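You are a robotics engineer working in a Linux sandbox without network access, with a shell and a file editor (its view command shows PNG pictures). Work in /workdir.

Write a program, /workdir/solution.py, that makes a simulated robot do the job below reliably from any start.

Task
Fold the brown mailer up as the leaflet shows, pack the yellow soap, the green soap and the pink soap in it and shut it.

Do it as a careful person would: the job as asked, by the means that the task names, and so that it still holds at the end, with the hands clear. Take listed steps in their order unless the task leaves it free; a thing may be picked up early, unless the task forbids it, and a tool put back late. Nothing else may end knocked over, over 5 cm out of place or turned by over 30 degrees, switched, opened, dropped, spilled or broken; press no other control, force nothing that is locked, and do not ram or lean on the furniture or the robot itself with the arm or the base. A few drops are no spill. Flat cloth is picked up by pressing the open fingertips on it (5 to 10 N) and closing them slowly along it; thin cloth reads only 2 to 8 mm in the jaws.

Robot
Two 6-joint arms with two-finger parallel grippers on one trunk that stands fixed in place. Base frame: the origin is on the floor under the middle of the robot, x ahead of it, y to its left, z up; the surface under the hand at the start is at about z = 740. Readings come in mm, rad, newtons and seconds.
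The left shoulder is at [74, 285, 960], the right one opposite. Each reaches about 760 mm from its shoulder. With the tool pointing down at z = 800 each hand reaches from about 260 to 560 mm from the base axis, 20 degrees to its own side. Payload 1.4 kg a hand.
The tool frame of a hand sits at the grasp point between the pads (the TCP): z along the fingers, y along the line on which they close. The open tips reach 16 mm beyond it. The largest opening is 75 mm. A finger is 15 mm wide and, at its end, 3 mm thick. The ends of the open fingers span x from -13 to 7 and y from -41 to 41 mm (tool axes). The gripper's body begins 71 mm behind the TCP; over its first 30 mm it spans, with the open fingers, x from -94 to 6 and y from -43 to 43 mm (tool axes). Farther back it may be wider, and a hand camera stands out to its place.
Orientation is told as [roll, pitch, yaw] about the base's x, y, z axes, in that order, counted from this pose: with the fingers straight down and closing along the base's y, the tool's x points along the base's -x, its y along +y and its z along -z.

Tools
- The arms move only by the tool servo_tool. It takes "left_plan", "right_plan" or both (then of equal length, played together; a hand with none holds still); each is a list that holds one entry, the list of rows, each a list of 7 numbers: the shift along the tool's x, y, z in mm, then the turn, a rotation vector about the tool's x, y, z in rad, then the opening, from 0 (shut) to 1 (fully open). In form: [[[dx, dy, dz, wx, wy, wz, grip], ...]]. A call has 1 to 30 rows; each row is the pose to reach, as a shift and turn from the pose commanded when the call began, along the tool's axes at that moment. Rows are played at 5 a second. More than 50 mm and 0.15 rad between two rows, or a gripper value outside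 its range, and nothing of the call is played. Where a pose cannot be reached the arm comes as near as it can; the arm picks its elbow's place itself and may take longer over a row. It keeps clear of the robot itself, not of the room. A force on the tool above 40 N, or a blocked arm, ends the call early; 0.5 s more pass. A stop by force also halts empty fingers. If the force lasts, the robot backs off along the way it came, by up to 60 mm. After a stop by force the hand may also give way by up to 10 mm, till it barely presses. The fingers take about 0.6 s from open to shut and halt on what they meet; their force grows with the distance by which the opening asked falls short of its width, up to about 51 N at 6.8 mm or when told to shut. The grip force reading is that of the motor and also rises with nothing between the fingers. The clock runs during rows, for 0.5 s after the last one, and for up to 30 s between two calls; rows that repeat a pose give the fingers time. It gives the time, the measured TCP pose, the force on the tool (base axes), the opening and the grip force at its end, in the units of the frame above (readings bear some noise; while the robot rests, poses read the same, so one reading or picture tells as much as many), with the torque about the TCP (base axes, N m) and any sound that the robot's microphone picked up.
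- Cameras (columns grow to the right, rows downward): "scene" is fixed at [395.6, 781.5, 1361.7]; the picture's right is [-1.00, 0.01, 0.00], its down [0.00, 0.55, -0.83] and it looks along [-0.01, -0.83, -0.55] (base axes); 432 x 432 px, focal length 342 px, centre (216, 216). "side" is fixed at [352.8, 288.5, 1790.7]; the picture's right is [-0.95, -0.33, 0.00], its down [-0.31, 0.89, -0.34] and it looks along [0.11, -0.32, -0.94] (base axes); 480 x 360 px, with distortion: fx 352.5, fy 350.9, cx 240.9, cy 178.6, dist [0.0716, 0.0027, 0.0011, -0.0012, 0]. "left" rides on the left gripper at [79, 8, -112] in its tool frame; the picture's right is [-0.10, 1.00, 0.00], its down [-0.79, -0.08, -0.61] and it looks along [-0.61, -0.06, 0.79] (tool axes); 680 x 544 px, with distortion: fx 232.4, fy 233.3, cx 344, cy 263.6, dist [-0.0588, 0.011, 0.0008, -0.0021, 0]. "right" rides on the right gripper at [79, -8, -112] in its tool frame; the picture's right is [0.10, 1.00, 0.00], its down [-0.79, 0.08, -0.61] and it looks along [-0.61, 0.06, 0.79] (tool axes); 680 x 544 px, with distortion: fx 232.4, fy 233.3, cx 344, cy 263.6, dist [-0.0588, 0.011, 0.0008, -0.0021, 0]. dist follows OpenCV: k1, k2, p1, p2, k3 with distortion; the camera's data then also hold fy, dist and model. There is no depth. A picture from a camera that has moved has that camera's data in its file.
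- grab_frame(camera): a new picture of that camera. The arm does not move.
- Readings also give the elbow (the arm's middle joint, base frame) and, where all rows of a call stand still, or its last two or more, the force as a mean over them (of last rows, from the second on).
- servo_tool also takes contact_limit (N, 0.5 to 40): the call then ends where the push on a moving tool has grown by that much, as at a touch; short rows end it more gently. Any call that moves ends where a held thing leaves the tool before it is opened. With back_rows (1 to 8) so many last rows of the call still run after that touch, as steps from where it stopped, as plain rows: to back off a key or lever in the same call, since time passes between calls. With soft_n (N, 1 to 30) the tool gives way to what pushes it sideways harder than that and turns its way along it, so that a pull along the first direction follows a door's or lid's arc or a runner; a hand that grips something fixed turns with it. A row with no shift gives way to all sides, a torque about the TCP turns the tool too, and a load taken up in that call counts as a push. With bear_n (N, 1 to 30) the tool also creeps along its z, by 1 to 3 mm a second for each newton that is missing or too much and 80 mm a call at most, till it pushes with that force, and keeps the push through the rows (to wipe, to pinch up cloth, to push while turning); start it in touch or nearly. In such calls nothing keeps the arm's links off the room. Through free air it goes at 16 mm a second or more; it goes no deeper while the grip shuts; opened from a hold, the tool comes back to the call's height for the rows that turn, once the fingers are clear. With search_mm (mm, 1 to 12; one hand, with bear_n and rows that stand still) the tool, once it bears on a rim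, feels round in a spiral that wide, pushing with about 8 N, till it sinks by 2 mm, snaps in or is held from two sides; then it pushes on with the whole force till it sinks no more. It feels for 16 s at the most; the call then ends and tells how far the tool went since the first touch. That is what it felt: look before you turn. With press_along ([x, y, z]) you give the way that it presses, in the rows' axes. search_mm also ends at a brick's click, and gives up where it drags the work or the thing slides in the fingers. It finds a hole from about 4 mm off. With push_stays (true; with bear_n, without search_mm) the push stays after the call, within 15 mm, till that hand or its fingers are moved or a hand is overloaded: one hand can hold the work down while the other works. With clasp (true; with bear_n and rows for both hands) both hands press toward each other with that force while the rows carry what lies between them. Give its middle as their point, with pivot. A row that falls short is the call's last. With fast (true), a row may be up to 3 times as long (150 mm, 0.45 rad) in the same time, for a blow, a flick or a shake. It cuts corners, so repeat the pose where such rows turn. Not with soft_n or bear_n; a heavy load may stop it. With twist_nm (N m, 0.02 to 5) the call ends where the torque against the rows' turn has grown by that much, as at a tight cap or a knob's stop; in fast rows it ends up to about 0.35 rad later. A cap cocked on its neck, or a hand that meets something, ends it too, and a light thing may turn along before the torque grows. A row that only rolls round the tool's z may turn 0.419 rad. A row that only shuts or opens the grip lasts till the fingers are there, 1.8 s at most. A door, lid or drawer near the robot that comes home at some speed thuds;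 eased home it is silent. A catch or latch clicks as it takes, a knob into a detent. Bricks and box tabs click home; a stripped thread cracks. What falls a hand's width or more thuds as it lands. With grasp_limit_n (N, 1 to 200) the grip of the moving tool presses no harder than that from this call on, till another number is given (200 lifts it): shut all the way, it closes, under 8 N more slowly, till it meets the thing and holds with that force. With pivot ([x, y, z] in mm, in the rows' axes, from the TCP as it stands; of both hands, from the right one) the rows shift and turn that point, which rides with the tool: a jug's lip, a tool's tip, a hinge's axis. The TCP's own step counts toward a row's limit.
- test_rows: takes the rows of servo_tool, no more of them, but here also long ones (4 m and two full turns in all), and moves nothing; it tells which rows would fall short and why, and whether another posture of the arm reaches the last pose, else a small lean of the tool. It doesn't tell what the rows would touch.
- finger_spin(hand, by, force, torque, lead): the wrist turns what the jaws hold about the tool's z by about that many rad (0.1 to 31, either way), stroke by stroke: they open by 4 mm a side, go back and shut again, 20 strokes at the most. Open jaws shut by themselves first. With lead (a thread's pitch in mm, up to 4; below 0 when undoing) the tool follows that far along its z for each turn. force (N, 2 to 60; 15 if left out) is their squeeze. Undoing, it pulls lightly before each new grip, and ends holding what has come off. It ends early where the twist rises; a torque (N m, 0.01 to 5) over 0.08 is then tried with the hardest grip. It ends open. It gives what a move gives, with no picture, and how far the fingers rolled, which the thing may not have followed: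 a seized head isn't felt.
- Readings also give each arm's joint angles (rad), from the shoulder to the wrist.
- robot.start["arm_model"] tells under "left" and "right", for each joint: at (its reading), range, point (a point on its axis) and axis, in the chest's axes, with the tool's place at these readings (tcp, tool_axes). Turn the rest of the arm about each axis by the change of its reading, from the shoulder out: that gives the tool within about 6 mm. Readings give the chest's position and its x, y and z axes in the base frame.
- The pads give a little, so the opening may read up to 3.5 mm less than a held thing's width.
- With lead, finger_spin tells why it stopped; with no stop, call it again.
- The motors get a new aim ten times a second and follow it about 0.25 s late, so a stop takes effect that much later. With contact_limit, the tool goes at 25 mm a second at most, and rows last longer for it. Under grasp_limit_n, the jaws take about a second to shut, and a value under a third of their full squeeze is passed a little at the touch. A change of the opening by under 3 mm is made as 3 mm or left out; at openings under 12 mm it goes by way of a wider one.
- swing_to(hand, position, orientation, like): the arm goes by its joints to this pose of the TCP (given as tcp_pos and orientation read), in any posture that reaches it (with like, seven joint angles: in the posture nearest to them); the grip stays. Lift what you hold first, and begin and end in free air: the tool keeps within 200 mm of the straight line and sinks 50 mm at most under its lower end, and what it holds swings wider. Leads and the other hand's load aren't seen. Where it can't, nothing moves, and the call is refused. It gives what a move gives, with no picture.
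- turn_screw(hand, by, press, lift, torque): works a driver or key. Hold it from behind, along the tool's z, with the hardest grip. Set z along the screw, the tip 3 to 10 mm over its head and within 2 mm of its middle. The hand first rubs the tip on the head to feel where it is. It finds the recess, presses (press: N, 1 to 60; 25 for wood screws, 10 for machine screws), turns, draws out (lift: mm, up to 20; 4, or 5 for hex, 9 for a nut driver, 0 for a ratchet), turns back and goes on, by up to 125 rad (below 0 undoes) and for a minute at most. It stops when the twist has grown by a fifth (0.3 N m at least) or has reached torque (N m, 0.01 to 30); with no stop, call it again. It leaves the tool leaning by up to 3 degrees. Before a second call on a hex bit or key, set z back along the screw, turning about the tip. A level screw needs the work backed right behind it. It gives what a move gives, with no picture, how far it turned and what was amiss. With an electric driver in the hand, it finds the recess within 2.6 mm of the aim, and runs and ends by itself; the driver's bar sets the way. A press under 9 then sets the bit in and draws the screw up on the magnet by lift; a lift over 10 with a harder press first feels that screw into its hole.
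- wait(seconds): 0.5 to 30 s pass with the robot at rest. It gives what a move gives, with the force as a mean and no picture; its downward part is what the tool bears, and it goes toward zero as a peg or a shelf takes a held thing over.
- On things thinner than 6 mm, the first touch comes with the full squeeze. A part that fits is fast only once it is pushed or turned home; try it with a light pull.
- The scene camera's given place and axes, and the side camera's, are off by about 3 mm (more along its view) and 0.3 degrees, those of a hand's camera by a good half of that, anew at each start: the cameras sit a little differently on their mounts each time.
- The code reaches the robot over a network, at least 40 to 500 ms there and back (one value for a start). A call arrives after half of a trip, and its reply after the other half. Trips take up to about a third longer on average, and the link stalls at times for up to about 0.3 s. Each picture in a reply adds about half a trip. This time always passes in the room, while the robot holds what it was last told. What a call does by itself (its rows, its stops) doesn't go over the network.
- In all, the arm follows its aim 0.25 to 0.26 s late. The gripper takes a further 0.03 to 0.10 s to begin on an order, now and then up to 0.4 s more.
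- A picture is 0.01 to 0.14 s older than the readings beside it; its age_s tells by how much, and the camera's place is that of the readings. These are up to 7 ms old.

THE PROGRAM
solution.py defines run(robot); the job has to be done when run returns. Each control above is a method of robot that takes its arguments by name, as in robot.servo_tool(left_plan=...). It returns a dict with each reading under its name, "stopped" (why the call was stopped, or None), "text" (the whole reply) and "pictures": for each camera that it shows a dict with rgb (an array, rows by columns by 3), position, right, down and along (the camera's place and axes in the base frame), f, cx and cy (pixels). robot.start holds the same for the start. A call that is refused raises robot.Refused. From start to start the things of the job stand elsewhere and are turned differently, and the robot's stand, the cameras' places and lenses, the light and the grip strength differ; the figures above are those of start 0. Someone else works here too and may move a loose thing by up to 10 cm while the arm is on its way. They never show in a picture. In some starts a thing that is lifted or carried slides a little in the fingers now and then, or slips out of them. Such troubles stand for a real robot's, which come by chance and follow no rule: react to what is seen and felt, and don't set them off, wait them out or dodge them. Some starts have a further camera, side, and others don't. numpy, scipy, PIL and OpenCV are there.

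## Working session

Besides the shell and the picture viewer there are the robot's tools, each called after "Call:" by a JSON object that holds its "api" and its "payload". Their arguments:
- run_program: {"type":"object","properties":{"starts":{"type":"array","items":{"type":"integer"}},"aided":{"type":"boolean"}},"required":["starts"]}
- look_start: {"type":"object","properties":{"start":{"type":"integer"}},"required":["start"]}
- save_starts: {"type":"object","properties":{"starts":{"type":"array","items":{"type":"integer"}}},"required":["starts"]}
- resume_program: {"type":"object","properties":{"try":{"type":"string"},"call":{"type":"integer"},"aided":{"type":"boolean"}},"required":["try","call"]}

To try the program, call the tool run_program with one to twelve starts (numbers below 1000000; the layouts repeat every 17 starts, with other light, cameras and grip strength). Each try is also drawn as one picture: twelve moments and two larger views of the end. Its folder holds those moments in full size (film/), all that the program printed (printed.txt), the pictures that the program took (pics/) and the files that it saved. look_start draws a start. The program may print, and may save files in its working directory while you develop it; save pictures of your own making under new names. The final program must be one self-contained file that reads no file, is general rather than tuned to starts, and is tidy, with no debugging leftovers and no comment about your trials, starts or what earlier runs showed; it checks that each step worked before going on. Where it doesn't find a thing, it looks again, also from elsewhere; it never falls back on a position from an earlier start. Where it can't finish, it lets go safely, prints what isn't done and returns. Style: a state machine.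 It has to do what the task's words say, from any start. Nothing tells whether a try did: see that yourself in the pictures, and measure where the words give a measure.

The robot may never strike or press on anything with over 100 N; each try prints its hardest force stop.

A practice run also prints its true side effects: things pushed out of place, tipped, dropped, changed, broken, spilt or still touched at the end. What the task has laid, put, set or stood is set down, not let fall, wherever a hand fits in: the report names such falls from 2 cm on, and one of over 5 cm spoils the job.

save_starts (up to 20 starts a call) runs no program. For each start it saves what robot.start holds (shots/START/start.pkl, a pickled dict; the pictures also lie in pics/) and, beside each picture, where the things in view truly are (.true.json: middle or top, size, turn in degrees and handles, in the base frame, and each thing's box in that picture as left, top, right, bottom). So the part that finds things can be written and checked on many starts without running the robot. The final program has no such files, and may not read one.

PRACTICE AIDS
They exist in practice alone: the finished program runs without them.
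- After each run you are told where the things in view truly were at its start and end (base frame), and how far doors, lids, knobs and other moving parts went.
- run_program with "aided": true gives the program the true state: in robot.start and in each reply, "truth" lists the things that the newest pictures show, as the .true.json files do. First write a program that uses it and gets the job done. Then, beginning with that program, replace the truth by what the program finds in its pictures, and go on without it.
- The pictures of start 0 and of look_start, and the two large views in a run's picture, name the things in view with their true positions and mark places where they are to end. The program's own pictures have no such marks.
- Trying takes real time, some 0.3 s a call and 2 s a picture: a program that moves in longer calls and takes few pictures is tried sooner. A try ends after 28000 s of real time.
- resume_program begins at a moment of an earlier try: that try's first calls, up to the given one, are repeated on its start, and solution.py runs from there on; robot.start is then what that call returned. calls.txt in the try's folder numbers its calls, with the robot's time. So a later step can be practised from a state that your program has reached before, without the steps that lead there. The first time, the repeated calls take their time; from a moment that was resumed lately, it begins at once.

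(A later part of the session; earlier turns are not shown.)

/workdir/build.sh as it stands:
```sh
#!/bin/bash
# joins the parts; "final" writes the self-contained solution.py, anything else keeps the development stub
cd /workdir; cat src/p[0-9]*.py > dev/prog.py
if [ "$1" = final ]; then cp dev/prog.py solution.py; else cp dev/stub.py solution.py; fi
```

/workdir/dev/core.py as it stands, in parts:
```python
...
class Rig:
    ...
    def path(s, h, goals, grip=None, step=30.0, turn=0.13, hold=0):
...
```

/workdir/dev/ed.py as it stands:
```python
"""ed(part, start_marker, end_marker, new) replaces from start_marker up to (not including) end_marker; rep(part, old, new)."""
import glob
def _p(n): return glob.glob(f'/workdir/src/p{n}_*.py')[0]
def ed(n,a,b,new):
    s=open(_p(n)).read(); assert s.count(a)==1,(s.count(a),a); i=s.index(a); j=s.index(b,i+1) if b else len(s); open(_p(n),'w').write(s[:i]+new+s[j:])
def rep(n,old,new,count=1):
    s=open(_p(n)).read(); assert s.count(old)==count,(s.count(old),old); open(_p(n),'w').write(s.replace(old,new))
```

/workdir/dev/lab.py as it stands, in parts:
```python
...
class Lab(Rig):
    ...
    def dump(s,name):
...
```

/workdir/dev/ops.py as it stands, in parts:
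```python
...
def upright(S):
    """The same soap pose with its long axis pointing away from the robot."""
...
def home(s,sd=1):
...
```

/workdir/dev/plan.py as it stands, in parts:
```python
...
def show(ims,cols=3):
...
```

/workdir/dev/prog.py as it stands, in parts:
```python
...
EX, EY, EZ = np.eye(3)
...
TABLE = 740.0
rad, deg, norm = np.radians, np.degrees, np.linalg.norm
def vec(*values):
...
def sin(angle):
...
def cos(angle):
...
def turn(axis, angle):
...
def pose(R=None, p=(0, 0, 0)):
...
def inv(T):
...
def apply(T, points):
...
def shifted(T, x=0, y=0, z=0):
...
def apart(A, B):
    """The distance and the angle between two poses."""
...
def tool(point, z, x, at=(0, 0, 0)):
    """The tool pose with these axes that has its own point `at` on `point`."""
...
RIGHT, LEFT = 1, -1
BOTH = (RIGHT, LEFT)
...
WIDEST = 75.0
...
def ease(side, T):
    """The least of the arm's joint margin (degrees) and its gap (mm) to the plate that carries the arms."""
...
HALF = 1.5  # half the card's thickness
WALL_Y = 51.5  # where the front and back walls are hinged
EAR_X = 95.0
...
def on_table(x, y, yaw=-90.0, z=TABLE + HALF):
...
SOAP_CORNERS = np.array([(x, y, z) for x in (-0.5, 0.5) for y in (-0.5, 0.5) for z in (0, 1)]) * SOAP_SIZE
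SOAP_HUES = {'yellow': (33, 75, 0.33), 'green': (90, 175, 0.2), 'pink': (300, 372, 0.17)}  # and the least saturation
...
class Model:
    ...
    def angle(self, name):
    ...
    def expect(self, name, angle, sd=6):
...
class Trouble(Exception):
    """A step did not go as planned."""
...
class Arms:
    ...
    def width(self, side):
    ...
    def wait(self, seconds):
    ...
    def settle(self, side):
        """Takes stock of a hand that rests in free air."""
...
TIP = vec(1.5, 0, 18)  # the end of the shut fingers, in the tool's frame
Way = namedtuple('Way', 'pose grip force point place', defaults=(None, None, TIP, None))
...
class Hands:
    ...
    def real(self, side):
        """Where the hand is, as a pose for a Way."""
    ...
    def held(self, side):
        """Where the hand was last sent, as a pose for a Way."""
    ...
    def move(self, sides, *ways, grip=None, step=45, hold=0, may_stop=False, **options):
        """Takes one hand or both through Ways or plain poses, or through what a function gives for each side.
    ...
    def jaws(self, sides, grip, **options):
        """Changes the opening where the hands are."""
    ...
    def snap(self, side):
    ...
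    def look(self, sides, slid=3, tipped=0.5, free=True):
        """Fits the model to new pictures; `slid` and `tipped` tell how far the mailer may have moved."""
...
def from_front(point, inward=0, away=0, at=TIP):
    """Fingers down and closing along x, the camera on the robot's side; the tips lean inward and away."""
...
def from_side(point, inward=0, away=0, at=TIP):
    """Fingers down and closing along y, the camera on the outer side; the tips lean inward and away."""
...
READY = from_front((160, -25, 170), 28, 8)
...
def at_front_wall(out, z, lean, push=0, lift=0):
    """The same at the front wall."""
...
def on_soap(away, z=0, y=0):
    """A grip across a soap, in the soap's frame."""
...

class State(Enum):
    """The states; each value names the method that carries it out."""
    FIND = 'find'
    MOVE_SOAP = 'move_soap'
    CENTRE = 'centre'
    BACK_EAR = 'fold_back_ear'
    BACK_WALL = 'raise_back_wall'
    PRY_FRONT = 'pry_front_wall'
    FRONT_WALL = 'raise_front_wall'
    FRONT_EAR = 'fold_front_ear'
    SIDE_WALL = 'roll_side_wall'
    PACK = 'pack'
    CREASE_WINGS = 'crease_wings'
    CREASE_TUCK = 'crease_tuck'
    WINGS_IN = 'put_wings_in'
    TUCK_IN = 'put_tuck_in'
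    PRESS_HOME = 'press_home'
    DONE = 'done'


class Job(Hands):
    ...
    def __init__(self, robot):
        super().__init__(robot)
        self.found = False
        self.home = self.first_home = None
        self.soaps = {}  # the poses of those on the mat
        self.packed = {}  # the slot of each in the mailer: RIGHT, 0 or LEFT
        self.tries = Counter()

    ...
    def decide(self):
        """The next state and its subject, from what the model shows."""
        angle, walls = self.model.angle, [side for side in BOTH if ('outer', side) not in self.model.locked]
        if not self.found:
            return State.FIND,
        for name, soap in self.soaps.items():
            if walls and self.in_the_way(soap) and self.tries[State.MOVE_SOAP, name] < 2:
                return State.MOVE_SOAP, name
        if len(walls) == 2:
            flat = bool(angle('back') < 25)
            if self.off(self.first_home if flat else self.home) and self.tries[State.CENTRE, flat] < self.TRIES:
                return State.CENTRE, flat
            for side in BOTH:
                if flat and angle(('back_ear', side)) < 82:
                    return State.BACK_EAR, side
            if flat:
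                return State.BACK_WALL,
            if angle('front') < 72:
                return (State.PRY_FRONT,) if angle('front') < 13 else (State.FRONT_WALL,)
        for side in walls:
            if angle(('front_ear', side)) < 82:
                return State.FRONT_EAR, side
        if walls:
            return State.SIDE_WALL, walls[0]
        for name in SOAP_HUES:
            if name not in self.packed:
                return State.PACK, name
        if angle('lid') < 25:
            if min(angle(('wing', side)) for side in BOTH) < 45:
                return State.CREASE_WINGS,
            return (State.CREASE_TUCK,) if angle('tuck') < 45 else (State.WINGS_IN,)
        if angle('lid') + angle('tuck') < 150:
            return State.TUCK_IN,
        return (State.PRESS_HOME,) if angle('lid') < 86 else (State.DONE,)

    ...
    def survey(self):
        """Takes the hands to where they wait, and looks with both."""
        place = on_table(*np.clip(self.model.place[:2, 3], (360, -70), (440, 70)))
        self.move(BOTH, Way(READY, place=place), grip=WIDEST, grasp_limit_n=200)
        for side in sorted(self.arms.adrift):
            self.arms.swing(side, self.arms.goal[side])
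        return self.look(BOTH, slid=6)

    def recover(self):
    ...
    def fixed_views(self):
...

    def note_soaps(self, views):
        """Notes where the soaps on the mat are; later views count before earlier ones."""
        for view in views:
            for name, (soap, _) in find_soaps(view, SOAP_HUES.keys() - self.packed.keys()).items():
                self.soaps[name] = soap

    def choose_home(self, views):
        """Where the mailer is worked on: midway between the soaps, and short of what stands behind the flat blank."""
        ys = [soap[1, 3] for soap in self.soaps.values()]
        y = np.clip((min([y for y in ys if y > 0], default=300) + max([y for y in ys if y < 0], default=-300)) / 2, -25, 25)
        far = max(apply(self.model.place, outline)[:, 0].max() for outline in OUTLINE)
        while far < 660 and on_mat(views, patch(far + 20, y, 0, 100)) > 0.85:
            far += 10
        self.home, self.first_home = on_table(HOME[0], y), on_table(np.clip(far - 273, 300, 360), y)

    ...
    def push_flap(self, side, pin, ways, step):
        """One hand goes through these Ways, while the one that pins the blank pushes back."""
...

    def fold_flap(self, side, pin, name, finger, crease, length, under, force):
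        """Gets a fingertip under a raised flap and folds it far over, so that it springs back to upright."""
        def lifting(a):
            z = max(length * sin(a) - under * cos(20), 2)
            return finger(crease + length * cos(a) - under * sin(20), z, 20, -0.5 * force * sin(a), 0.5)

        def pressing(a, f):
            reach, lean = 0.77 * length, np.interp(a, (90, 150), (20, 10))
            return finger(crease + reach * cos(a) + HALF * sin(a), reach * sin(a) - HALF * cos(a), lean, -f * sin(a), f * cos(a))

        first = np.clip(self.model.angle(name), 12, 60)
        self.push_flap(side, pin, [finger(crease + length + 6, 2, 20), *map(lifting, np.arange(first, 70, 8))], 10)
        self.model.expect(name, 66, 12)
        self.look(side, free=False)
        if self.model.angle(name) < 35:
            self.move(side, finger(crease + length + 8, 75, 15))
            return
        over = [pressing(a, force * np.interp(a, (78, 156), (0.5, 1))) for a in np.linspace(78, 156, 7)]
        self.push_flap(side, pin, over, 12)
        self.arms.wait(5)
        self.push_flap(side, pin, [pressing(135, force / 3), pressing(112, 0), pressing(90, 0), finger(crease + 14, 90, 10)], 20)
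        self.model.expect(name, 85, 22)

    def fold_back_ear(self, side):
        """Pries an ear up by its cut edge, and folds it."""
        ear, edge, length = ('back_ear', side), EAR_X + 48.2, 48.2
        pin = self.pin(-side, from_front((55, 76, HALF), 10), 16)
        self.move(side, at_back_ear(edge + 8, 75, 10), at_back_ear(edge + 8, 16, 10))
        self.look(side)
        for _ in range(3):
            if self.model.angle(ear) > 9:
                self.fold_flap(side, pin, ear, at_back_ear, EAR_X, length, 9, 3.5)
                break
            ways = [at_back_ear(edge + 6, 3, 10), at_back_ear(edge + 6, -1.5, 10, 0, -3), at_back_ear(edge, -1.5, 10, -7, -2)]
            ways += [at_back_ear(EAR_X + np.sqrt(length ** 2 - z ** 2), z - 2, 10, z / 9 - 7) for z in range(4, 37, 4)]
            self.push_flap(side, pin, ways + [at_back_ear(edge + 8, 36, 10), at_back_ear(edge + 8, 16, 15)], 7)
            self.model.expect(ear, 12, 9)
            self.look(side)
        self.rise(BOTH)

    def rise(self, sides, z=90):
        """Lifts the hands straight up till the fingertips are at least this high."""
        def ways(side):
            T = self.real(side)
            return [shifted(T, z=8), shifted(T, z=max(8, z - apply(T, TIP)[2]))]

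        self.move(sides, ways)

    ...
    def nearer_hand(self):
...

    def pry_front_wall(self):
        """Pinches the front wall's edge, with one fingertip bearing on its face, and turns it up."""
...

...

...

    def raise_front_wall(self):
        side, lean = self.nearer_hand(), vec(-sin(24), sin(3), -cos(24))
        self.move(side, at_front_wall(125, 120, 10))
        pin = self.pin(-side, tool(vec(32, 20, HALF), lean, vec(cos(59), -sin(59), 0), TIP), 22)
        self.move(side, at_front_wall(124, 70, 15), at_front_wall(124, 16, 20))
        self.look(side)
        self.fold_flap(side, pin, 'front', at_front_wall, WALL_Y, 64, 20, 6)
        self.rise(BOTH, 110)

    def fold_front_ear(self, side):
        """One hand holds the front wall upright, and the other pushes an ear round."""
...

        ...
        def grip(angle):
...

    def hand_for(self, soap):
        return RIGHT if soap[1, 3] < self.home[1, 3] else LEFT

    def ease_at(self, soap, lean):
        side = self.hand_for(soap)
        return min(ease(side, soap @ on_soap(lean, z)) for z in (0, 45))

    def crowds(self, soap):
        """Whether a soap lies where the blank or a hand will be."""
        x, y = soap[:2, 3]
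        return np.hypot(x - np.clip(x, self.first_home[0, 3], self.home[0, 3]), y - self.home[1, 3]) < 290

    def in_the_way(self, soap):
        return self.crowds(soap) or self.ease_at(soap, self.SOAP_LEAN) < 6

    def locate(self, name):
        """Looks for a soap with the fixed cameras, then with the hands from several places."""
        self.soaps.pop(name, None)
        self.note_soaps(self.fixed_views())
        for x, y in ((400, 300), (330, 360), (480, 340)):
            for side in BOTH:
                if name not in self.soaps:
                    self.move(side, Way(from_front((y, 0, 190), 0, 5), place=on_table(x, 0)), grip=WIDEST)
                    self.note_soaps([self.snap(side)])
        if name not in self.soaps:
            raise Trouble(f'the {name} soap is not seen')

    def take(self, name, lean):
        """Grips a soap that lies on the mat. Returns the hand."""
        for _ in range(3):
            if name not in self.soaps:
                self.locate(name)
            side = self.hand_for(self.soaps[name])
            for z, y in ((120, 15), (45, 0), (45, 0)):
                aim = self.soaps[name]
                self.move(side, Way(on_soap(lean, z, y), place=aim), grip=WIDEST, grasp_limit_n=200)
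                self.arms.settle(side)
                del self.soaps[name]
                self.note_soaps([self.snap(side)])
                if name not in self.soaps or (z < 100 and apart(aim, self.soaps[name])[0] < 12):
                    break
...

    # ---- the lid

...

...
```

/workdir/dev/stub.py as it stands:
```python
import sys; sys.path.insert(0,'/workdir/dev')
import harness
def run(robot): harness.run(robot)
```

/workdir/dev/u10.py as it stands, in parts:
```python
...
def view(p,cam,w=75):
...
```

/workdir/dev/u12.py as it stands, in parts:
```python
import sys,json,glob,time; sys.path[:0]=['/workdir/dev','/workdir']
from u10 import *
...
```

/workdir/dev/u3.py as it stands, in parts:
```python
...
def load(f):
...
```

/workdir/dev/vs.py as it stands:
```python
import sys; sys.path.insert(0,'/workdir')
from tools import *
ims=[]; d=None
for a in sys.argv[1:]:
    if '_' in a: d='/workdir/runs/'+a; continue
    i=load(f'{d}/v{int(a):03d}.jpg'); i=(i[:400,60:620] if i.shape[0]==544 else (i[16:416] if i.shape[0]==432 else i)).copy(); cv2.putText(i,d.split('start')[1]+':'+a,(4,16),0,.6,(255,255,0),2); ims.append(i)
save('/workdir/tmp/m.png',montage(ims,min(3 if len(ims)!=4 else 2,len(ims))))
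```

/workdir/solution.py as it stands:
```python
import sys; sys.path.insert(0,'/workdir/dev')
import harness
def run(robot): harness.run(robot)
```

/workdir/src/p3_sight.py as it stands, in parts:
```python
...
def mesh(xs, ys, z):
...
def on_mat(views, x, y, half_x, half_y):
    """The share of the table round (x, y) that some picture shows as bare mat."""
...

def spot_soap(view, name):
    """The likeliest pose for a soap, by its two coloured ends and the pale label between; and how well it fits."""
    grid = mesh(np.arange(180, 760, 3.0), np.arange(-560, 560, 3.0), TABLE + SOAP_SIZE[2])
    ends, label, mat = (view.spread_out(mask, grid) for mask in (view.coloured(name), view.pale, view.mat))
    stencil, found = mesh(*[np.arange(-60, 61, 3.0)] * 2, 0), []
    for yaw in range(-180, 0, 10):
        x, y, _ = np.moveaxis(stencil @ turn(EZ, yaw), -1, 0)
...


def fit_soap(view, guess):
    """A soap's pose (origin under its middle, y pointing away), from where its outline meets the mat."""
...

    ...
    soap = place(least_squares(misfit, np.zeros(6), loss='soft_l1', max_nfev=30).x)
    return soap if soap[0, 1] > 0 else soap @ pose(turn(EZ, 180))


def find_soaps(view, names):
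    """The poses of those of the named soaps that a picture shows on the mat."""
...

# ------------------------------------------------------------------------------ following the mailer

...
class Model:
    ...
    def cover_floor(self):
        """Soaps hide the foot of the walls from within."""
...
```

```bash
cd /workdir; cat > tmp/e.py <<'E'
import sys; sys.path[:0]=['/workdir/dev']
from ed import *
rep(3,'''def spot_soap(view, name):
    """The likeliest pose for a soap, by its two coloured ends and the pale label between; and how well it fits."""''',
'''def in_mailer(place, points):
    return (np.abs(apply(inv(place), points)[..., :2]) < (EAR_X, WALL_Y)).all(-1)


def spot_soap(view, name, place):
    """The likeliest pose for a soap on the mat or in the mailer at `place`, and how well it fits (1 at best).

    A soap is known by its two coloured ends and the pale label between them.
    """''')
rep(3,"    stencil, found = mesh(*[np.arange(-60, 61, 3.0)] * 2, 0), []\n","    mat = np.maximum(mat, in_mailer(place, grid))\n    stencil, found = mesh(*[np.arange(-60, 61, 3.0)] * 2, 0), []\n")
ed(3,'def find_soaps(view, names):','# ------------------------------------------------------------------------------ following','''def find_soaps(view, names, place):
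    """The poses of those of the named soaps that a picture shows."""
    spots = {name: spot_soap(view, name, place) for name in names}
    return {name: fit_soap(view, guess) for name, (guess, fit) in spots.items() if fit > 0.68}


''')
rep(6,"    MOVE_SOAP = 'move_soap'\n","    FIND_SOAP = 'find_soap'\n    MOVE_SOAP = 'move_soap'\n")
rep(6,"        self.packed = {}  # the slot of each in the mailer: RIGHT, 0 or LEFT\n","        self.packed = {}  # the x of each in the mailer\n")
rep(6,'''            if walls and self.in_the_way(soap) and self.tries[State.MOVE_SOAP, name] < 2:
                return State.MOVE_SOAP, name
''','''            if (walls and self.crowds(soap) or self.awkward(soap)) and self.tries[State.MOVE_SOAP, name] < self.TRIES:
                return State.MOVE_SOAP, name
''')
rep(6,"                return State.PACK, name\n","                return State.PACK if name in self.soaps else State.FIND_SOAP, name\n")
rep(6,"        return self.look(BOTH, slid=6)\n","        self.note_soaps(self.look(BOTH, slid=6))\n")
ed(6,"    def note_soaps(self, views):","    def choose_home",'''    def note_soaps(self, views):
        """Notes where the soaps are that these pictures show. The nearest view counts."""
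        seen = [(norm(soap[:3, 3] - view.eye) * (1 if view.side else 0.4), name, soap) for view in views
                for name, soap in find_soaps(view, SOAP_HUES.keys() - self.packed.keys(), self.model.place).items()]
        for _, name, soap in sorted(seen, key=lambda item: -item[0]):
            self.soaps[name] = soap
        for name, soap in list(self.soaps.items()):
            if self.model.locked and in_mailer(self.model.place, soap[:3, 3]):
                self.packed[name] = apply(inv(self.model.place), self.soaps.pop(name)[:3, 3])[0]
                self.model.cover_floor()

''')
rep(6,"on_mat(views, patch(far + 20, y, 0, 100))","on_mat(views, far + 20, y, 0, 100)")
ed(6,"    def hand_for(self, soap):","    # ---- the lid",'''    def hand_for(self, soap):
        return RIGHT if soap[1, 3] < self.home[1, 3] else LEFT

    def ease_at(self, soap, lean):
        return min(ease(self.hand_for(soap), soap @ on_soap(lean, z)) for z in (0, 45))

    def crowds(self, soap, room=280):
        """Whether a soap lies where the blank or a hand will be."""
        x, y = soap[:2, 3]
        return np.hypot(x - np.clip(x, self.first_home[0, 3], self.home[0, 3]), y - self.home[1, 3]) < room

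    def awkward(self, soap, margin=4):
        """Whether a soap can't be taken with the grip that packing needs."""
        return self.ease_at(soap, self.SOAP_LEAN) < margin

    def find_soap(self, name):
        """Looks for a soap with the fixed cameras, then with the hands from several places."""
        self.note_soaps(self.fixed_views())
        lookouts = [Way(from_front((60, -10, 150), 10, 5)), Way(from_side((250, 0, 190)), place=on_table(340, 0)),
                    Way(from_front((320, 0, 190), 0, 5), place=on_table(400, 0))]
        for way in lookouts:
            for side in BOTH:
                if name not in self.soaps.keys() | self.packed.keys():
                    self.move(side, way)
                    self.note_soaps([self.snap(side)])
                    self.move(side, Way(READY, place=self.home))

    def take(self, name, lean):
        """Grips a soap that lies on the mat. Returns the hand, and the pose in which the soap lay."""
        soap = self.soaps[name]
        side = self.hand_for(soap)
        for z, y in ((120, 15), (45, 0), (45, 0), (45, 0)):
            self.move(side, Way(on_soap(lean, z, y), place=soap), grip=WIDEST)
            aim, soap = soap, self.see_soap(side, name, soap)
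            if self.hand_for(soap) != side or self.ease_at(soap, lean) < 0:
                raise Trouble(f'the {name} soap lies elsewhere now')
            if z < 100 and apart(aim, soap)[0] < 12:
                break
        self.move(side, Way(on_soap(lean), place=soap), step=15, contact_limit=15, may_stop=True)
        if np.max(np.divide(apart(soap, self.see_soap(side, name, soap)), (10, 15))) > 1:
            raise Trouble(f'the {name} soap has moved')
        self.move(side, self.held(side), grip=0, hold=2, grasp_limit_n=10)
        del self.soaps[name]
        if not self.holds_soap(side):
            raise Trouble(f'the {name} soap is not in the fingers')
        self.load[side] = [apply(inv(on_soap(lean)), SOAP_CORNERS * 1.15)]
        return side, soap

    def see_soap(self, side, name, near):
        """A soap's pose from a hand's camera: of its two like ones, that which is turned about as `near` is."""
        self.arms.wait(0.5)
        self.arms.settle(side)
        self.meant[side] = self.arms.goal[side]
        del self.soaps[name]
        self.soaps |= find_soaps(self.snap(side), [name], self.model.place)
        if name not in self.soaps:
            raise Trouble(f'the {name} soap is not where it was')
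        return min(both_ways(self.soaps[name]), key=lambda soap: apart(soap, near)[1])

    def holds_soap(self, side):
        return 36 < self.arms.width(side) < 47

    def move_soap(self, name):
        """Moves a soap to free mat, where it is out of the way and easy to take."""
        views = self.fixed_views() + [self.snap(side) for side in BOTH]
        self.note_soaps(views)
        soap, lean = max(((soap, lean) for soap in both_ways(self.soaps[name]) for lean in (0, 8, 16, 27)),
                         key=lambda grip: min(self.ease_at(*grip), 15) + 3 * grip[0][0, 1] - grip[1] / 20)
        side = self.hand_for(soap)
        spots = [on_table(x, -side * y, z=TABLE) for x in range(340, 561, 15) for y in range(270, 430, 12)]
        spots = [spot for spot in spots if not self.crowds(spot, 302) and not self.awkward(spot, 12)]

        def merit(spot):
            others = [apart(spot, other)[0] for key, other in self.soaps.items() if key != name]
            free = max(on_mat(views, *spot[:2, 3], 55, 50) + 0.3 * (apart(spot, soap)[0] < 60), 0.5)
            return min(free, 0.95) + min([*others, 110]) / 100 - apart(spot, soap)[0] / 2000

        spot = max(spots, key=merit)
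        self.soaps[name] = soap
        side, start = self.take(name, lean)
        spot[2, 3] = start[2, 3]
        high = 22 if all(apart(start, other)[0] > apart(start, spot)[0] + 90 for other in self.soaps.values()) else 32
        self.move(side, Way(on_soap(lean, high), place=start), Way(on_soap(lean, high), place=spot), step=25)
        self.move(side, Way(on_soap(lean, -6), place=spot), step=10, contact_limit=8, may_stop=True)
        self.load.clear()
        self.jaws(side, WIDEST, grasp_limit_n=200)
        self.rise(side, 130)
        self.note_soaps([self.snap(side)])

    def pack(self, name):
        """Sets a soap down in the third of the mailer that is most free."""
        side, start = self.take(name, self.SOAP_LEAN)
        slot = max((1, 0, -1), key=lambda slot: min([45, *(abs(53 * slot * side - x) for x in self.packed.values())]))
        lean = -10 * slot

        def above(z, y=0):
            return shifted(pose(turn(EY, lean)) @ on_soap(self.SOAP_LEAN), 53 * slot, 4 + y, HALF + 0.35 * abs(lean) + z)

        aside = max(0, 160 - 53 * slot)
        self.move(side, Way(on_soap(self.SOAP_LEAN, 22), place=start), shifted(above(25, -25), x=aside + 30),
                  shifted(above(85, -25), x=aside), above(85, -20), above(72, -6), step=30)
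        self.look(side)
        self.move(side, above(30), above(-3), step=15, contact_limit=8, may_stop=True)
        if not self.holds_soap(side) or apply(self.real(side), TIP)[2] > 32:
            raise Trouble(f'the {name} soap did not go in')
        self.load.clear()
        self.jaws(side, 50)
        self.move(side, above(30), above(70, -8), above(110, -25))
        self.note_soaps([self.snap(side)])

''')
rep(3,"def in_mailer(place, points):","def both_ways(soap):\n    return soap, soap @ pose(turn(EZ, 180))\n\n\ndef in_mailer(place, points):")
rep(3,"    return soap if soap[0, 1] > 0 else soap @ pose(turn(EZ, 180))\n","    return max(both_ways(soap), key=lambda way: way[0, 1])\n")
E
python3 tmp/e.py; ./build.sh; grep -n "def pinchpry" -A22 dev/ops.py; grep -n "def frontwall" -A40 dev/ops.py | cut -c1-220
```

```text
122:def pinchpry(s,sd,front,along,x0,L,to,name,f=25,sq=9,hold=0,t0=4,w0=74,z0=70):
123-    d=x0+L+3.5-w0; w=L+x0-d
124-    P=lambda *a,**k: pinch(s,sd,front,along,*a,**k)
125-    s.mv(sd,[P(d,w0,t0,0,z0),P(d,w0,t0,0,14)],grip=w0,grasp_limit_n=200); s.look(sd,'near',True,tip=s.tip,free=True)
126-    s.mv(sd,[P(d,w0,t0,0,2),P(d,w0,t0,f,0)],step=7)
127-    s.mv(sd,P(d+1,w,t0,f,0),grip=0,grasp_limit_n=sq); log('  w',s.width(HAND[sd]))
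128-    s.mv(sd,[P(d+1,w,t0-a,f,0) for a in np.linspace(0,to,6)[1:]],turn=.149); s.expect(**{name:to}); s.look(sd,'turned',tip=s.tip)
129-    if hold: s.stay(hold)
130-    s.mv(sd,P(d+1,w,t0-to,f/2,0),grip=75,grasp_limit_n=200); s.expect(**{name:to*.45}); s.mv(sd,[P(d+1,w,t0-to,0,20),P(d,74,0,0,60)]); s.look(sd,'off',tip=s.tip,free=True)
131-def wallgrip(s,sd,a,X=76,u=15,f=10):
132-    P=lambda a,back=0: tipose(vec(X,-51.5-(36+back)*c(a),(36+back)*n(a))+back*vec(n(u),0,0),c(u)*vec(0,c(a),-n(a))-n(u)*EX,OUT)
133-    s.mv(sd,[P(90,75),P(a,42)],grip=40); s.look(sd,'above',True,free=True)
134-    s.mv(sd,P(a),step=15); s.mv(sd,P(a),grip=0); s.mv(sd,s.push(sd,P(91),vec(0,0,-f))); s.expect(front=91); s.look(sd,'held')
135-def letgo(s,sd,w=30,d=50):
136-    T=s.real(sd); s.mv(sd,T,grip=w); s.mv(sd,T@pose(None,(0,0,-d)))
137-def pushear(s,sd,over=156):
138-    name='fear'+('R' if sd>0 else 'L'); s.note(name)
139-    def P(a,f=0,z=38,l=33):
140-        d,m=vec(c(a),n(a),0),vec(-n(a),c(a),0)
141-        corner=vec(-5.5,np.interp(a,[60,110],[14,-5.3]),0)
142-        return s.push(sd,tipose(vec(95,-51.5,z)+l*d-1.5*m-corner,x=FWD),m*f)
143-    s.mv(sd,[P(-40,z=95),P(-40,z=72)],grip=0); s.look(sd,'above',True,free=True)
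144-    s.mv(sd,[P(-40)]+[P(a,np.interp(a,[-20,150],[0,5])) for a in np.arange(-20,91,15)],step=14); s.expect(**{name:85}); s.look(sd,'85')
87:def frontwall(s,sd=1):
88-    s.note('frontwall'); pin=vec(-30,20,0)
89-    s.mv(sd,tipose([150,-120,100],x=OUT))
90-    pin3(s,-sd,tipose([32,20,1.5],(-n(24),n(3),-c(24)),(-c(121),-n(121),0)),28)
91-    X,u=28,0
92-    go=lambda pts,pin=None,**k: s.mv(sd,flap(s,sd,True,X,pts,u,pin=pin),**k); L=64; x0=51.5
93-    go([(122,70,10),(122,16,10)],grip=30); s.look(sd,'pry',True,tip=s.tip,free=True)
94-    say=lambda k: s.dry or log(k,apply(s.here(sd),s.tip),apply(s.real(sd),s.tip),s.M[:3,:3].T@s.force(HAND[sd]))
95-    go([(120,3,10),(120,-4,10)],step=7,hold=2); say('down')
96-    go([(108,-3,10),(96,-1,10),(95,1,10)],step=6,hold=1); say('in')
97-    go([(95,z,10) for z in (2.5,4,6)]); say('lift')
98-    go([(x0+np.sqrt(L*L-(z-8)**2)-20,z,10) for z in np.arange(9,30,4)],step=11); say('more')
99-    go([(x0+np.sqrt(L*L-(z-8)**2)-20,z,10) for z in np.arange(33,50,4)],step=11); s.look(sd,'up',tip=s.tip)
100-    go([(124,52,10),(124,14,20)])
101-    s.expect(front=15); s.look(sd,'pried',tip=s.tip,free=True)
102-    if not s.dry and s.ang[IDX['front']]<.1: raise SystemExit
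103-    X,u=48,20
104-    A=lambda a: (x0+L*c(a)-9*n(20),L*n(a)-9*c(20),20,-4*n(a)-1,1)
105-    E=lambda a,l,f: (x0+l*c(a)+1.5*n(a),l*n(a)-1.5*c(a),np.interp(a,[90,150],[20,10]),-f*n(a),f*c(a))
106-    go([(121,14,20),(120,2,20)]+[A(a) for a in np.arange(10,71,8)],step=10); s.expect(front=70); s.look(sd,'66',tip=s.tip)
107-    go([E(78,53,4),E(88,52,4.5),E(100,52,5),E(115,52,5.5)],step=12); s.look(sd,'115',tip=s.tip)
108-    go([E(130,52,6),E(143,52,7),E(152,52,7)],step=12); s.expect(front=152); s.look(sd,'over',tip=s.tip)
109-    s.stay(5); go([E(135,52,3),E(115,52,2),E(95,52,0),(66,55,20),(70,90,10)],step=20); s.expect(front=91); s.look(sd,'off',tip=s.tip,free=True)
110-def earpose(a,z=44,l=36):
111-    d=vec(c(a),n(a),0)
112-    return tipose(vec(95,-51.5,z)+l*d,(0,0,-1),-d)
113-def frontear(s,sd,over=152):
114-    name='fear'+('R' if sd>0 else 'L'); s.note(name)
115-    s.mv(sd,[up(earpose(20),45)],grip=50); s.look(sd,'above',free=True)
116-    s.mv(sd,earpose(20),step=15); s.mv(sd,earpose(20),grip=0); s.expect(**{name:20}); s.look(sd,'gripped')
117-    s.mv(sd,[earpose(a) for a in np.linspace(30,over,13)],turn=.12); s.expect(**{name:over}); s.look(sd,'over'); s.stay(5)
118-    s.mv(sd,[earpose(a) for a in np.linspace(over,91,6)]); s.expect(**{name:91}); s.mv(sd,earpose(91),grip=24); s.mv(sd,up(earpose(91),45)); s.look(sd,'off',free=True)
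119-def pinch(s,sd,front,along,d,w,t,f,z=1.5):
120-    """Inner fingertip at distance d out, opening w, tilt t (+: tips lean inward), pressing f."""
121-    return flap(s,sd,front,along,[(d,z,t,0,-f)],w=w,inner=True)[0]
122-def pinchpry(s,sd,front,along,x0,L,to,name,f=25,sq=9,hold=0,t0=4,w0=74,z0=70):
123-    d=x0+L+3.5-w0; w=L+x0-d
124-    P=lambda *a,**k: pinch(s,sd,front,along,*a,**k)
125-    s.mv(sd,[P(d,w0,t0,0,z0),P(d,w0,t0,0,14)],grip=w0,grasp_limit_n=200); s.look(sd,'near',True,tip=s.tip,free=True)
126-    s.mv(sd,[P(d,w0,t0,0,2),P(d,w0,t0,f,0)],step=7)
127-    s.mv(sd,P(d+1,w,t0,f,0),grip=0,grasp_limit_n=sq); log('  w',s.width(HAND[sd]))
```

Call:
{"api": "run_program", "payload": {"starts": [3], "aided": true}}

```text
start 3: the program ran to its end; ended at 240 s after 135 calls; force stops 0; side effects: none; picture: runs/086_start3/film.png
truly, at the start (base frame, mm): brown mailer middle [288.0, -18.0, 741.0], turned -116.0 degrees; yellow soap middle [309.0, 285.0, 748.0], turned -110.0 degrees; brown mailer inside top [292.0, -20.0, 743.0], turned -116.0 degrees; green soap middle [285.0, -373.0, 748.0], turned -63.0 degrees; pink soap middle [374.0, -386.0, 748.0], turned -96.0 degrees; brown mailer front wall middle [214.0, 18.0, 741.0], turned to 0.0 degrees (shut 90.0, open 0.0); brown mailer right lid wing middle [389.0, -188.0, 741.0], turned to 0.0 degrees (shut 90.0, open 0.0); brown mailer back wall middle [363.0, -54.0, 741.0], turned to -0.0 degrees (shut 90.0, open 0.0); brown mailer left front ear middle [265.0, 123.0, 741.0], turned to -0.0 degrees (shut 90.0, open 0.0); brown mailer left outer wall middle [344.0, 99.0, 741.0], turned to -0.0 degrees (shut 90.0, open 0.0); brown mailer right back ear middle [311.0, -159.0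, 741.0], turned to 0.0 degrees (shut 90.0, open 0.0); brown mailer left back ear middle [413.0, 53.0, 741.0], turned to 0.0 degrees (shut 90.0, open 0.0); brown mailer right front ear middle [164.0, -89.0, 741.0], turned to -0.0 degrees (shut 90.0, open 0.0); brown mailer left wall top middle [359.0, 131.0, 741.0], turned to -0.0 degrees (shut 90.0, open 0.0); brown mailer right outer wall middle [232.0, -135.0, 741.0], turned to -0.0 degrees (shut 90.0, open 0.0); brown mailer right inner wall middle [202.0, -197.0, 741.0], turned to -0.0 degrees (shut 90.0, open 0.0)
truly, at the end (base frame, mm): brown mailer middle [402.0, -24.0, 741.0], turned -91.0 degrees; yellow soap middle [309.0, 285.0, 748.0], turned -110.0 degrees; brown mailer inside top [406.0, -24.0, 743.0], turned -91.0 degrees; green soap middle [285.0, -373.0, 748.0], turned -63.0 degrees; pink soap middle [374.0, -386.0, 748.0], turned -96.0 degrees; brown mailer right back ear middle [457.0, -120.0, 779.0], turned to 89.8 degrees (shut 90.0, open 0.0); brown mailer left back ear middle [459.0, 70.0, 779.0], turned to 90.1 degrees (shut 90.0, open 0.0); brown mailer right wall top middle [401.0, -189.0, 742.0], turned to -0.0 degrees (shut 90.0, open 0.0); brown mailer left wall top middle [404.0, 140.0, 742.0], turned to 0.1 degrees (shut 90.0, open 0.0); brown mailer right inner wall middle [400.0, -223.0, 742.0], turned to -0.0 degrees (shut 90.0, open 0.0); brown mailer right outer wall middle [401.0, -154.0, 742.0], turned to 0.1 degrees (shut 90.0, open 0.0); brown mailer left inner wall middle [404.0, 174.0, 742.0], turned to -0.0 degrees (shut 90.0, open 0.0); brown mailer left outer wall middle [404.0, 106.0, 742.0], turned to 0.3 degrees (shut 90.0, open 0.0); brown mailer left lid wing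 middle [534.0, 84.0, 822.0], turned to 0.0 degrees (shut 90.0, open 0.0); brown mailer right front ear middle [320.0, -141.0, 742.0], turned to 0.1 degrees (shut 90.0, open 0.0); brown mailer right lid wing middle [531.0, -136.0, 822.0], turned to 0.0 degrees (shut 90.0, open 0.0)
truly, parts that move: brown mailer front wall turns from 90 (shut) to 0 (open) degrees: 0 at the start, 0 to 0 on the way, 0 at the end; brown mailer right lid wing turns from 90 (shut) to 0 (open) degrees: 0 at the start, 0 to 0 on the way, 0 at the end; brown mailer back wall turns from 90 (shut) to 0 (open) degrees: -0 at the start, -0 to 92.8 on the way, 46.4 at the end; brown mailer left front ear turns from 90 (shut) to 0 (open) degrees: -0 at the start, -0 to 0.4 on the way, 0.4 at the end; brown mailer left outer wall turns from 90 (shut) to 0 (open) degrees: -0 at the start, -0 to 0.6 on the way, 0.3 at the end; brown mailer right back ear turns from 90 (shut) to 0 (open) degrees: 0 at the start, 0 to 158.5 on the way, 89.8 at the end; brown mailer left back ear turns from 90 (shut) to 0 (open) degrees: 0 at the start, 0 to 158.3 on the way, 90.1 at the end; brown mailer right front ear turns from 90 (shut) to 0 (open) degrees: -0 at the start, -0 to 0.1 on the way, 0.1 at the end
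```

```bash
cd /workdir; sed -n '/== BACK_WALL/,$p' runs/086_start3/log.txt | cut -c1-200
```

```text
== BACK_WALL [] call 99 t=177
     L1449 v33 R[93 75 67] F[ 2 -3  0] w36 L[90 78 65] F[ 2 -2  1] w36 box(304,-24,-93)
  raise_back_wal  v34 R[97 77 67] lag3 jump3 v35 L[95 76 65] lag3 jump4 ag85/88 box(304,-24,-93)
     L1451 v36 R[96 71 15] F[2 0 2] w36 L[98 74 15] F[ 0 -1  2] w36 box(304,-24,-93)
     L1453 v37 R[93 56 29] F[ 1 -7 16] w2 L[95 55 27] F[0 0 2] w2 box(304,-22,-92) beL=89 beR=90 back=50
  raise_back_wal  v38 R[95 56 26] lag6 jump4 v39 L[95 57 25] lag3 jump3 ag62/69 box(304,-22,-92)
     L1458 v40 R[93 46 30] F[ 2 -4  1] w24 box(304,-22,-92)
     L1458 v41 L[94 43 30] F[ 2 -4  1] w24 box(304,-22,-93)
     L1373 v42 R[ 91 141  31] F[ 2 -3  1] w2 L[100 136  30] F[ 3 -6  5] w2 box(403,-23,-91)
     L1461 v43 R[94 22 14] F[ 3 -7 17] w2 L[95 22 15] F[ 1 -1 10] w2 box(402,-23,-90) back=93
     L1463 v44 R[94 45 30] F[ 2 -5  1] w2 L[97 45 31] F[ 2 -6  1] w2 box(402,-24,-91) tilt1 back=46
     L1022 v45 R[95 41 80] F[-1  1 -2] w30 L[96 44 81] F[ 0  1 -2] w30 box(402,-24,-91)
     L1271 v46 R[163 -26 165] F[0 2 2] w74 L[164 -23 167] F[-1  3  1] w74 box(402,-24,-91)
  survey  v47 R[162 -28 168] lag3 jump3 v48 L[160 -26 170] lag2 jump4 ag73/78 box(402,-24,-91) beL=90 beR=90
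== PRY_FRONT [] call 135 t=238
stopped
```

```bash
cd /workdir; cat > dev/o.sh <<'E'
#!/bin/bash
# usage: o.sh RUN_START CALL STEPS [TRACE...]  (RUN_START '-' for a whole try)
python3 - "$@" <<'PY'
import sys,json
r,c,n,*t=sys.argv[1:]
o=dict(steps=int(n),trace=[x for x in t if x.isupper() and x[0]!='-'],stop=[x[1:] for x in t if x[0]=='-'],halt=0 if 'nohalt' in t else 1)
if r!='-': o['resume']=f'/workdir/runs/{r}/s{int(c):03d}.pkl'
for x in t:
    if x.startswith('exp'): o['exp']=x
json.dump(o,open('/workdir/dev/opts.json','w'))
PY
/workdir/build.sh
E
chmod +x dev/o.sh; dev/o.sh 086_start3 135 1 PRY_FRONT
```

```text
(no output)
```

Call:
{"api": "resume_program", "payload": {"try": "086_start3", "call": 135, "aided": true}}

```text
start 3: the program ran to its end; ended at 266 s after 19 calls; force stops 0; side effects: none; picture: runs/087_start3/film.png
truly, at the start (base frame, mm): brown mailer middle [288.0, -18.0, 741.0], turned -116.0 degrees; yellow soap middle [309.0, 285.0, 748.0], turned -110.0 degrees; brown mailer inside top [292.0, -20.0, 743.0], turned -116.0 degrees; green soap middle [285.0, -373.0, 748.0], turned -63.0 degrees; pink soap middle [374.0, -386.0, 748.0], turned -96.0 degrees; brown mailer front wall middle [214.0, 18.0, 741.0], turned to 0.0 degrees (shut 90.0, open 0.0); brown mailer right lid wing middle [389.0, -188.0, 741.0], turned to 0.0 degrees (shut 90.0, open 0.0); brown mailer back wall middle [363.0, -54.0, 741.0], turned to -0.0 degrees (shut 90.0, open 0.0); brown mailer left front ear middle [265.0, 123.0, 741.0], turned to -0.0 degrees (shut 90.0, open 0.0); brown mailer left outer wall middle [344.0, 99.0, 741.0], turned to -0.0 degrees (shut 90.0, open 0.0); brown mailer right back ear middle [311.0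, -159.0, 741.0], turned to 0.0 degrees (shut 90.0, open 0.0); brown mailer left back ear middle [413.0, 53.0, 741.0], turned to 0.0 degrees (shut 90.0, open 0.0); brown mailer right front ear middle [164.0, -89.0, 741.0], turned to -0.0 degrees (shut 90.0, open 0.0); brown mailer left wall top middle [359.0, 131.0, 741.0], turned to -0.0 degrees (shut 90.0, open 0.0); brown mailer right outer wall middle [232.0, -135.0, 741.0], turned to -0.0 degrees (shut 90.0, open 0.0); brown mailer right inner wall middle [202.0, -197.0, 741.0], turned to -0.0 degrees (shut 90.0, open 0.0)
truly, at the end (base frame, mm): brown mailer middle [402.0, -24.0, 741.0], turned -91.0 degrees; yellow soap middle [309.0, 285.0, 748.0], turned -110.0 degrees; brown mailer inside top [406.0, -24.0, 743.0], turned -91.0 degrees; green soap middle [285.0, -373.0, 748.0], turned -63.0 degrees; pink soap middle [374.0, -386.0, 748.0], turned -96.0 degrees; brown mailer right back ear middle [457.0, -120.0, 779.0], turned to 89.8 degrees (shut 90.0, open 0.0); brown mailer left back ear middle [460.0, 70.0, 779.0], turned to 90.1 degrees (shut 90.0, open 0.0); brown mailer right wall top middle [400.0, -189.0, 742.0], turned to -0.0 degrees (shut 90.0, open 0.0); brown mailer left wall top middle [405.0, 141.0, 742.0], turned to 0.1 degrees (shut 90.0, open 0.0); brown mailer right inner wall middle [399.0, -222.0, 742.0], turned to -0.0 degrees (shut 90.0, open 0.0); brown mailer right outer wall middle [400.0, -154.0, 742.0], turned to 0.0 degrees (shut 90.0, open 0.0); brown mailer left inner wall middle [406.0, 175.0, 742.0], turned to -0.0 degrees (shut 90.0, open 0.0); brown mailer left outer wall middle [404.0, 106.0, 742.0], turned to 0.2 degrees (shut 90.0, open 0.0); brown mailer right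 lid wing middle [531.0, -136.0, 822.0], turned to 0.0 degrees (shut 90.0, open 0.0); brown mailer right front ear middle [319.0, -140.0, 742.0], turned to 0.1 degrees (shut 90.0, open 0.0); brown mailer left lid wing middle [535.0, 84.0, 822.0], turned to 0.0 degrees (shut 90.0, open 0.0)
truly, parts that move: brown mailer front wall turns from 90 (shut) to 0 (open) degrees: 0 at the start, 0 to 1.1 on the way, 0.7 at the end; brown mailer right lid wing turns from 90 (shut) to 0 (open) degrees: 0 at the start, 0 to 0 on the way, 0 at the end; brown mailer back wall turns from 90 (shut) to 0 (open) degrees: -0 at the start, -0 to 92.8 on the way, 46.2 at the end; brown mailer left front ear turns from 90 (shut) to 0 (open) degrees: -0 at the start, -0 to 0.4 on the way, 0.4 at the end; brown mailer left outer wall turns from 90 (shut) to 0 (open) degrees: -0 at the start, -0 to 0.6 on the way, 0.2 at the end; brown mailer right back ear turns from 90 (shut) to 0 (open) degrees: 0 at the start, 0 to 158.5 on the way, 89.8 at the end; brown mailer left back ear turns from 90 (shut) to 0 (open) degrees: 0 at the start, 0 to 158.3 on the way, 90.1 at the end; brown mailer right front ear turns from 90 (shut) to 0 (open) degrees: -0 at the start, -0 to 0.1 on the way, 0.1 at the end
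```

```bash
cd /workdir; cat runs/087_start3/log.txt | cut -c1-200; python3 dev/vs.py 087_start3 2 3 4
```

```text
== PRY_FRONT [] call 135 t=238
     L1478 v0 R[ 53 -87  12] F[-1 -1  2] w74 box(402,-24,-91) beR=90 back=46 beL=90
  pry_front_wall  v1 R[ 51 -82   9] lag3 jump3 ag64 box(402,-24,-91)
     L1480 v2 R[ 50 -88  -3] F[ 0  6 21] w74 box(402,-24,-91)
     L1481 v3 R[ 49 -88  -3] F[ 1  0 23] w68 box(401,-25,-91)
     L1482 v4 R[ 49 -71  14] F[ 2 -3  6] w43 box(401,-24,-91)
     L1483 v5 R[ 48 -83  25] F[-4  2  4] w74 box(402,-23,-91)
     L1484 v6 R[ 48 -79 120] F[ 1  2 -2] w75 box(402,-24,-91)
     L1271 v7 R[162 -25 168] F[0 4 1] w75 L[159 -27 171] F[ 0  4 -1] w74 box(402,-24,-91)
  survey  v8 R[160 -25 169] lag1 jump2 v9 L[159 -28 171] lag1 jump1 ag72/79 box(402,-24,-91) beL=90 beR=90
== PRY_FRONT [] call 154 t=265
stopped
```

View /workdir/tmp/m.png

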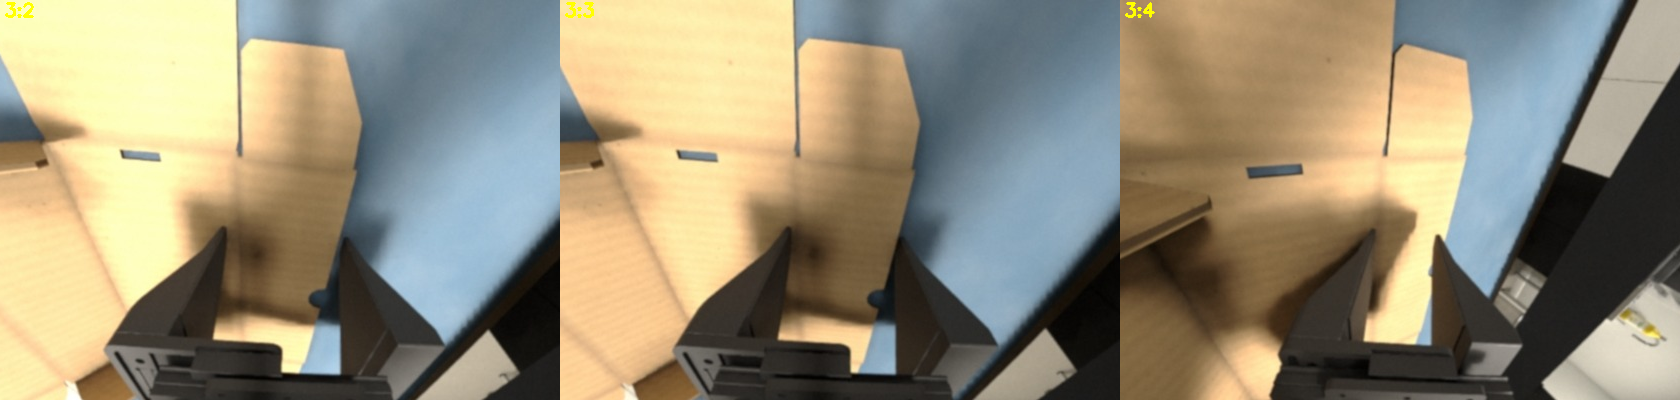

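```bash
cd /workdir; cat > tmp/e.py <<'E'
import sys; sys.path[:0]=['/workdir/dev']
from ed import *
rep(6,"    PRY_FRONT = 'pry_front_wall'\n","")
rep(6,"                return (State.PRY_FRONT,) if angle('front') < 13 else (State.FRONT_WALL,)\n","                return State.FRONT_WALL,\n")
ed(6,"    def fold_back_ear(self, side):","    def rise(self","""    def lift_flap(self, side, pin, flap):
        \"\"\"Pries a flap up by its cut edge till it leaves room for a fingertip, and then folds it.\"\"\"
        name, finger, crease, length, under, force = flap
        edge, push = crease + length, 2 * force
        self.move(side, finger(edge + 8, 75, 10), finger(edge + 8, 16, 10))
        self.look(side)
        for _ in range(3):
            if length * sin(self.model.angle(name)) > 7.5:
                self.fold_flap(side, pin, flap)
                break
            ways = [finger(edge + 6, 3, 10), finger(edge + 6, -1.5, 10, 0, -3), finger(edge, -1.5, 10, -push, -2)]
            ways += [finger(crease + length * cos(a), length * sin(a) - 2, 10, push * (a / 85 - 1), 0.2 * force)
                     for a in range(5, 49, 5)]
            self.push_flap(side, pin, ways + [finger(edge + 8, 0.75 * length, 10), finger(edge + 8, 16, 15)], 7)
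            self.model.expect(name, 12, 9)
            self.look(side)
        self.rise(BOTH, 100)

    def fold_back_ear(self, side):
        pin = self.pin(-side, from_front((55, 76, HALF), 10), 16)
        self.lift_flap(side, pin, Flap(('back_ear', side), at_back_ear, EAR_X, 48.2, 9, 3.5))

""")
rep(6,'''    def fold_flap(self, side, pin, name, finger, crease, length, under, force):
        """Gets a fingertip under a raised flap and folds it far over, so that it springs back to upright."""
''','''    def fold_flap(self, side, pin, flap):
        """Gets a fingertip under a raised flap and folds it far over, so that it springs back to upright."""
        name, finger, crease, length, under, force = flap

''')
ed(6,"    def pry_front_wall(self):","    def fold_front_ear","""    def raise_front_wall(self):
        side, lean = self.nearer_hand(), vec(-sin(24), sin(3), -cos(24))
        self.move(side, at_front_wall(125, 120, 10))
        pin = self.pin(-side, tool(vec(32, 20, HALF), lean, vec(cos(59), -sin(59), 0), TIP), 24)
        self.lift_flap(side, pin, Flap('front', at_front_wall, WALL_Y, 64, 20, 6.5))

""")
rep(6,"class State(Enum):","""Flap = namedtuple('Flap', 'name finger crease length under force')
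Flap.__doc__ = \"\"\"A flap that is folded with one fingertip, which goes `under` mm beneath it and pushes with `force`.\"\"\"


class State(Enum):""")
E
python3 tmp/e.py; python3 - <<'E'
import pickle,sys; sys.path[:0]=['/workdir/dev']
E
cat >> dev/harness.py <<'E'
E
sed -i "s/^    job.opts=opts; job.n0/    if 'resume' in opts: job.tries=Counter()\n    job.opts=opts; job.n0/" dev/harness.py; dev/o.sh 086_start3 135 1 FRONT_WALL; python3 - <<'E'
import sys,pickle; sys.path[:0]=['/workdir/dev']
import prog
class U(pickle.Unpickler):
    def find_class(s,m,n): return (lambda v: v) if n=='State' else super().find_class(m,n)
f='/workdir/runs/086_start3/s135.pkl'; d=U(open(f,'rb')).load(); d['tries']=prog.Counter(); pickle.dump(d,open(f,'wb'))
E
```

```text
(no output)
```

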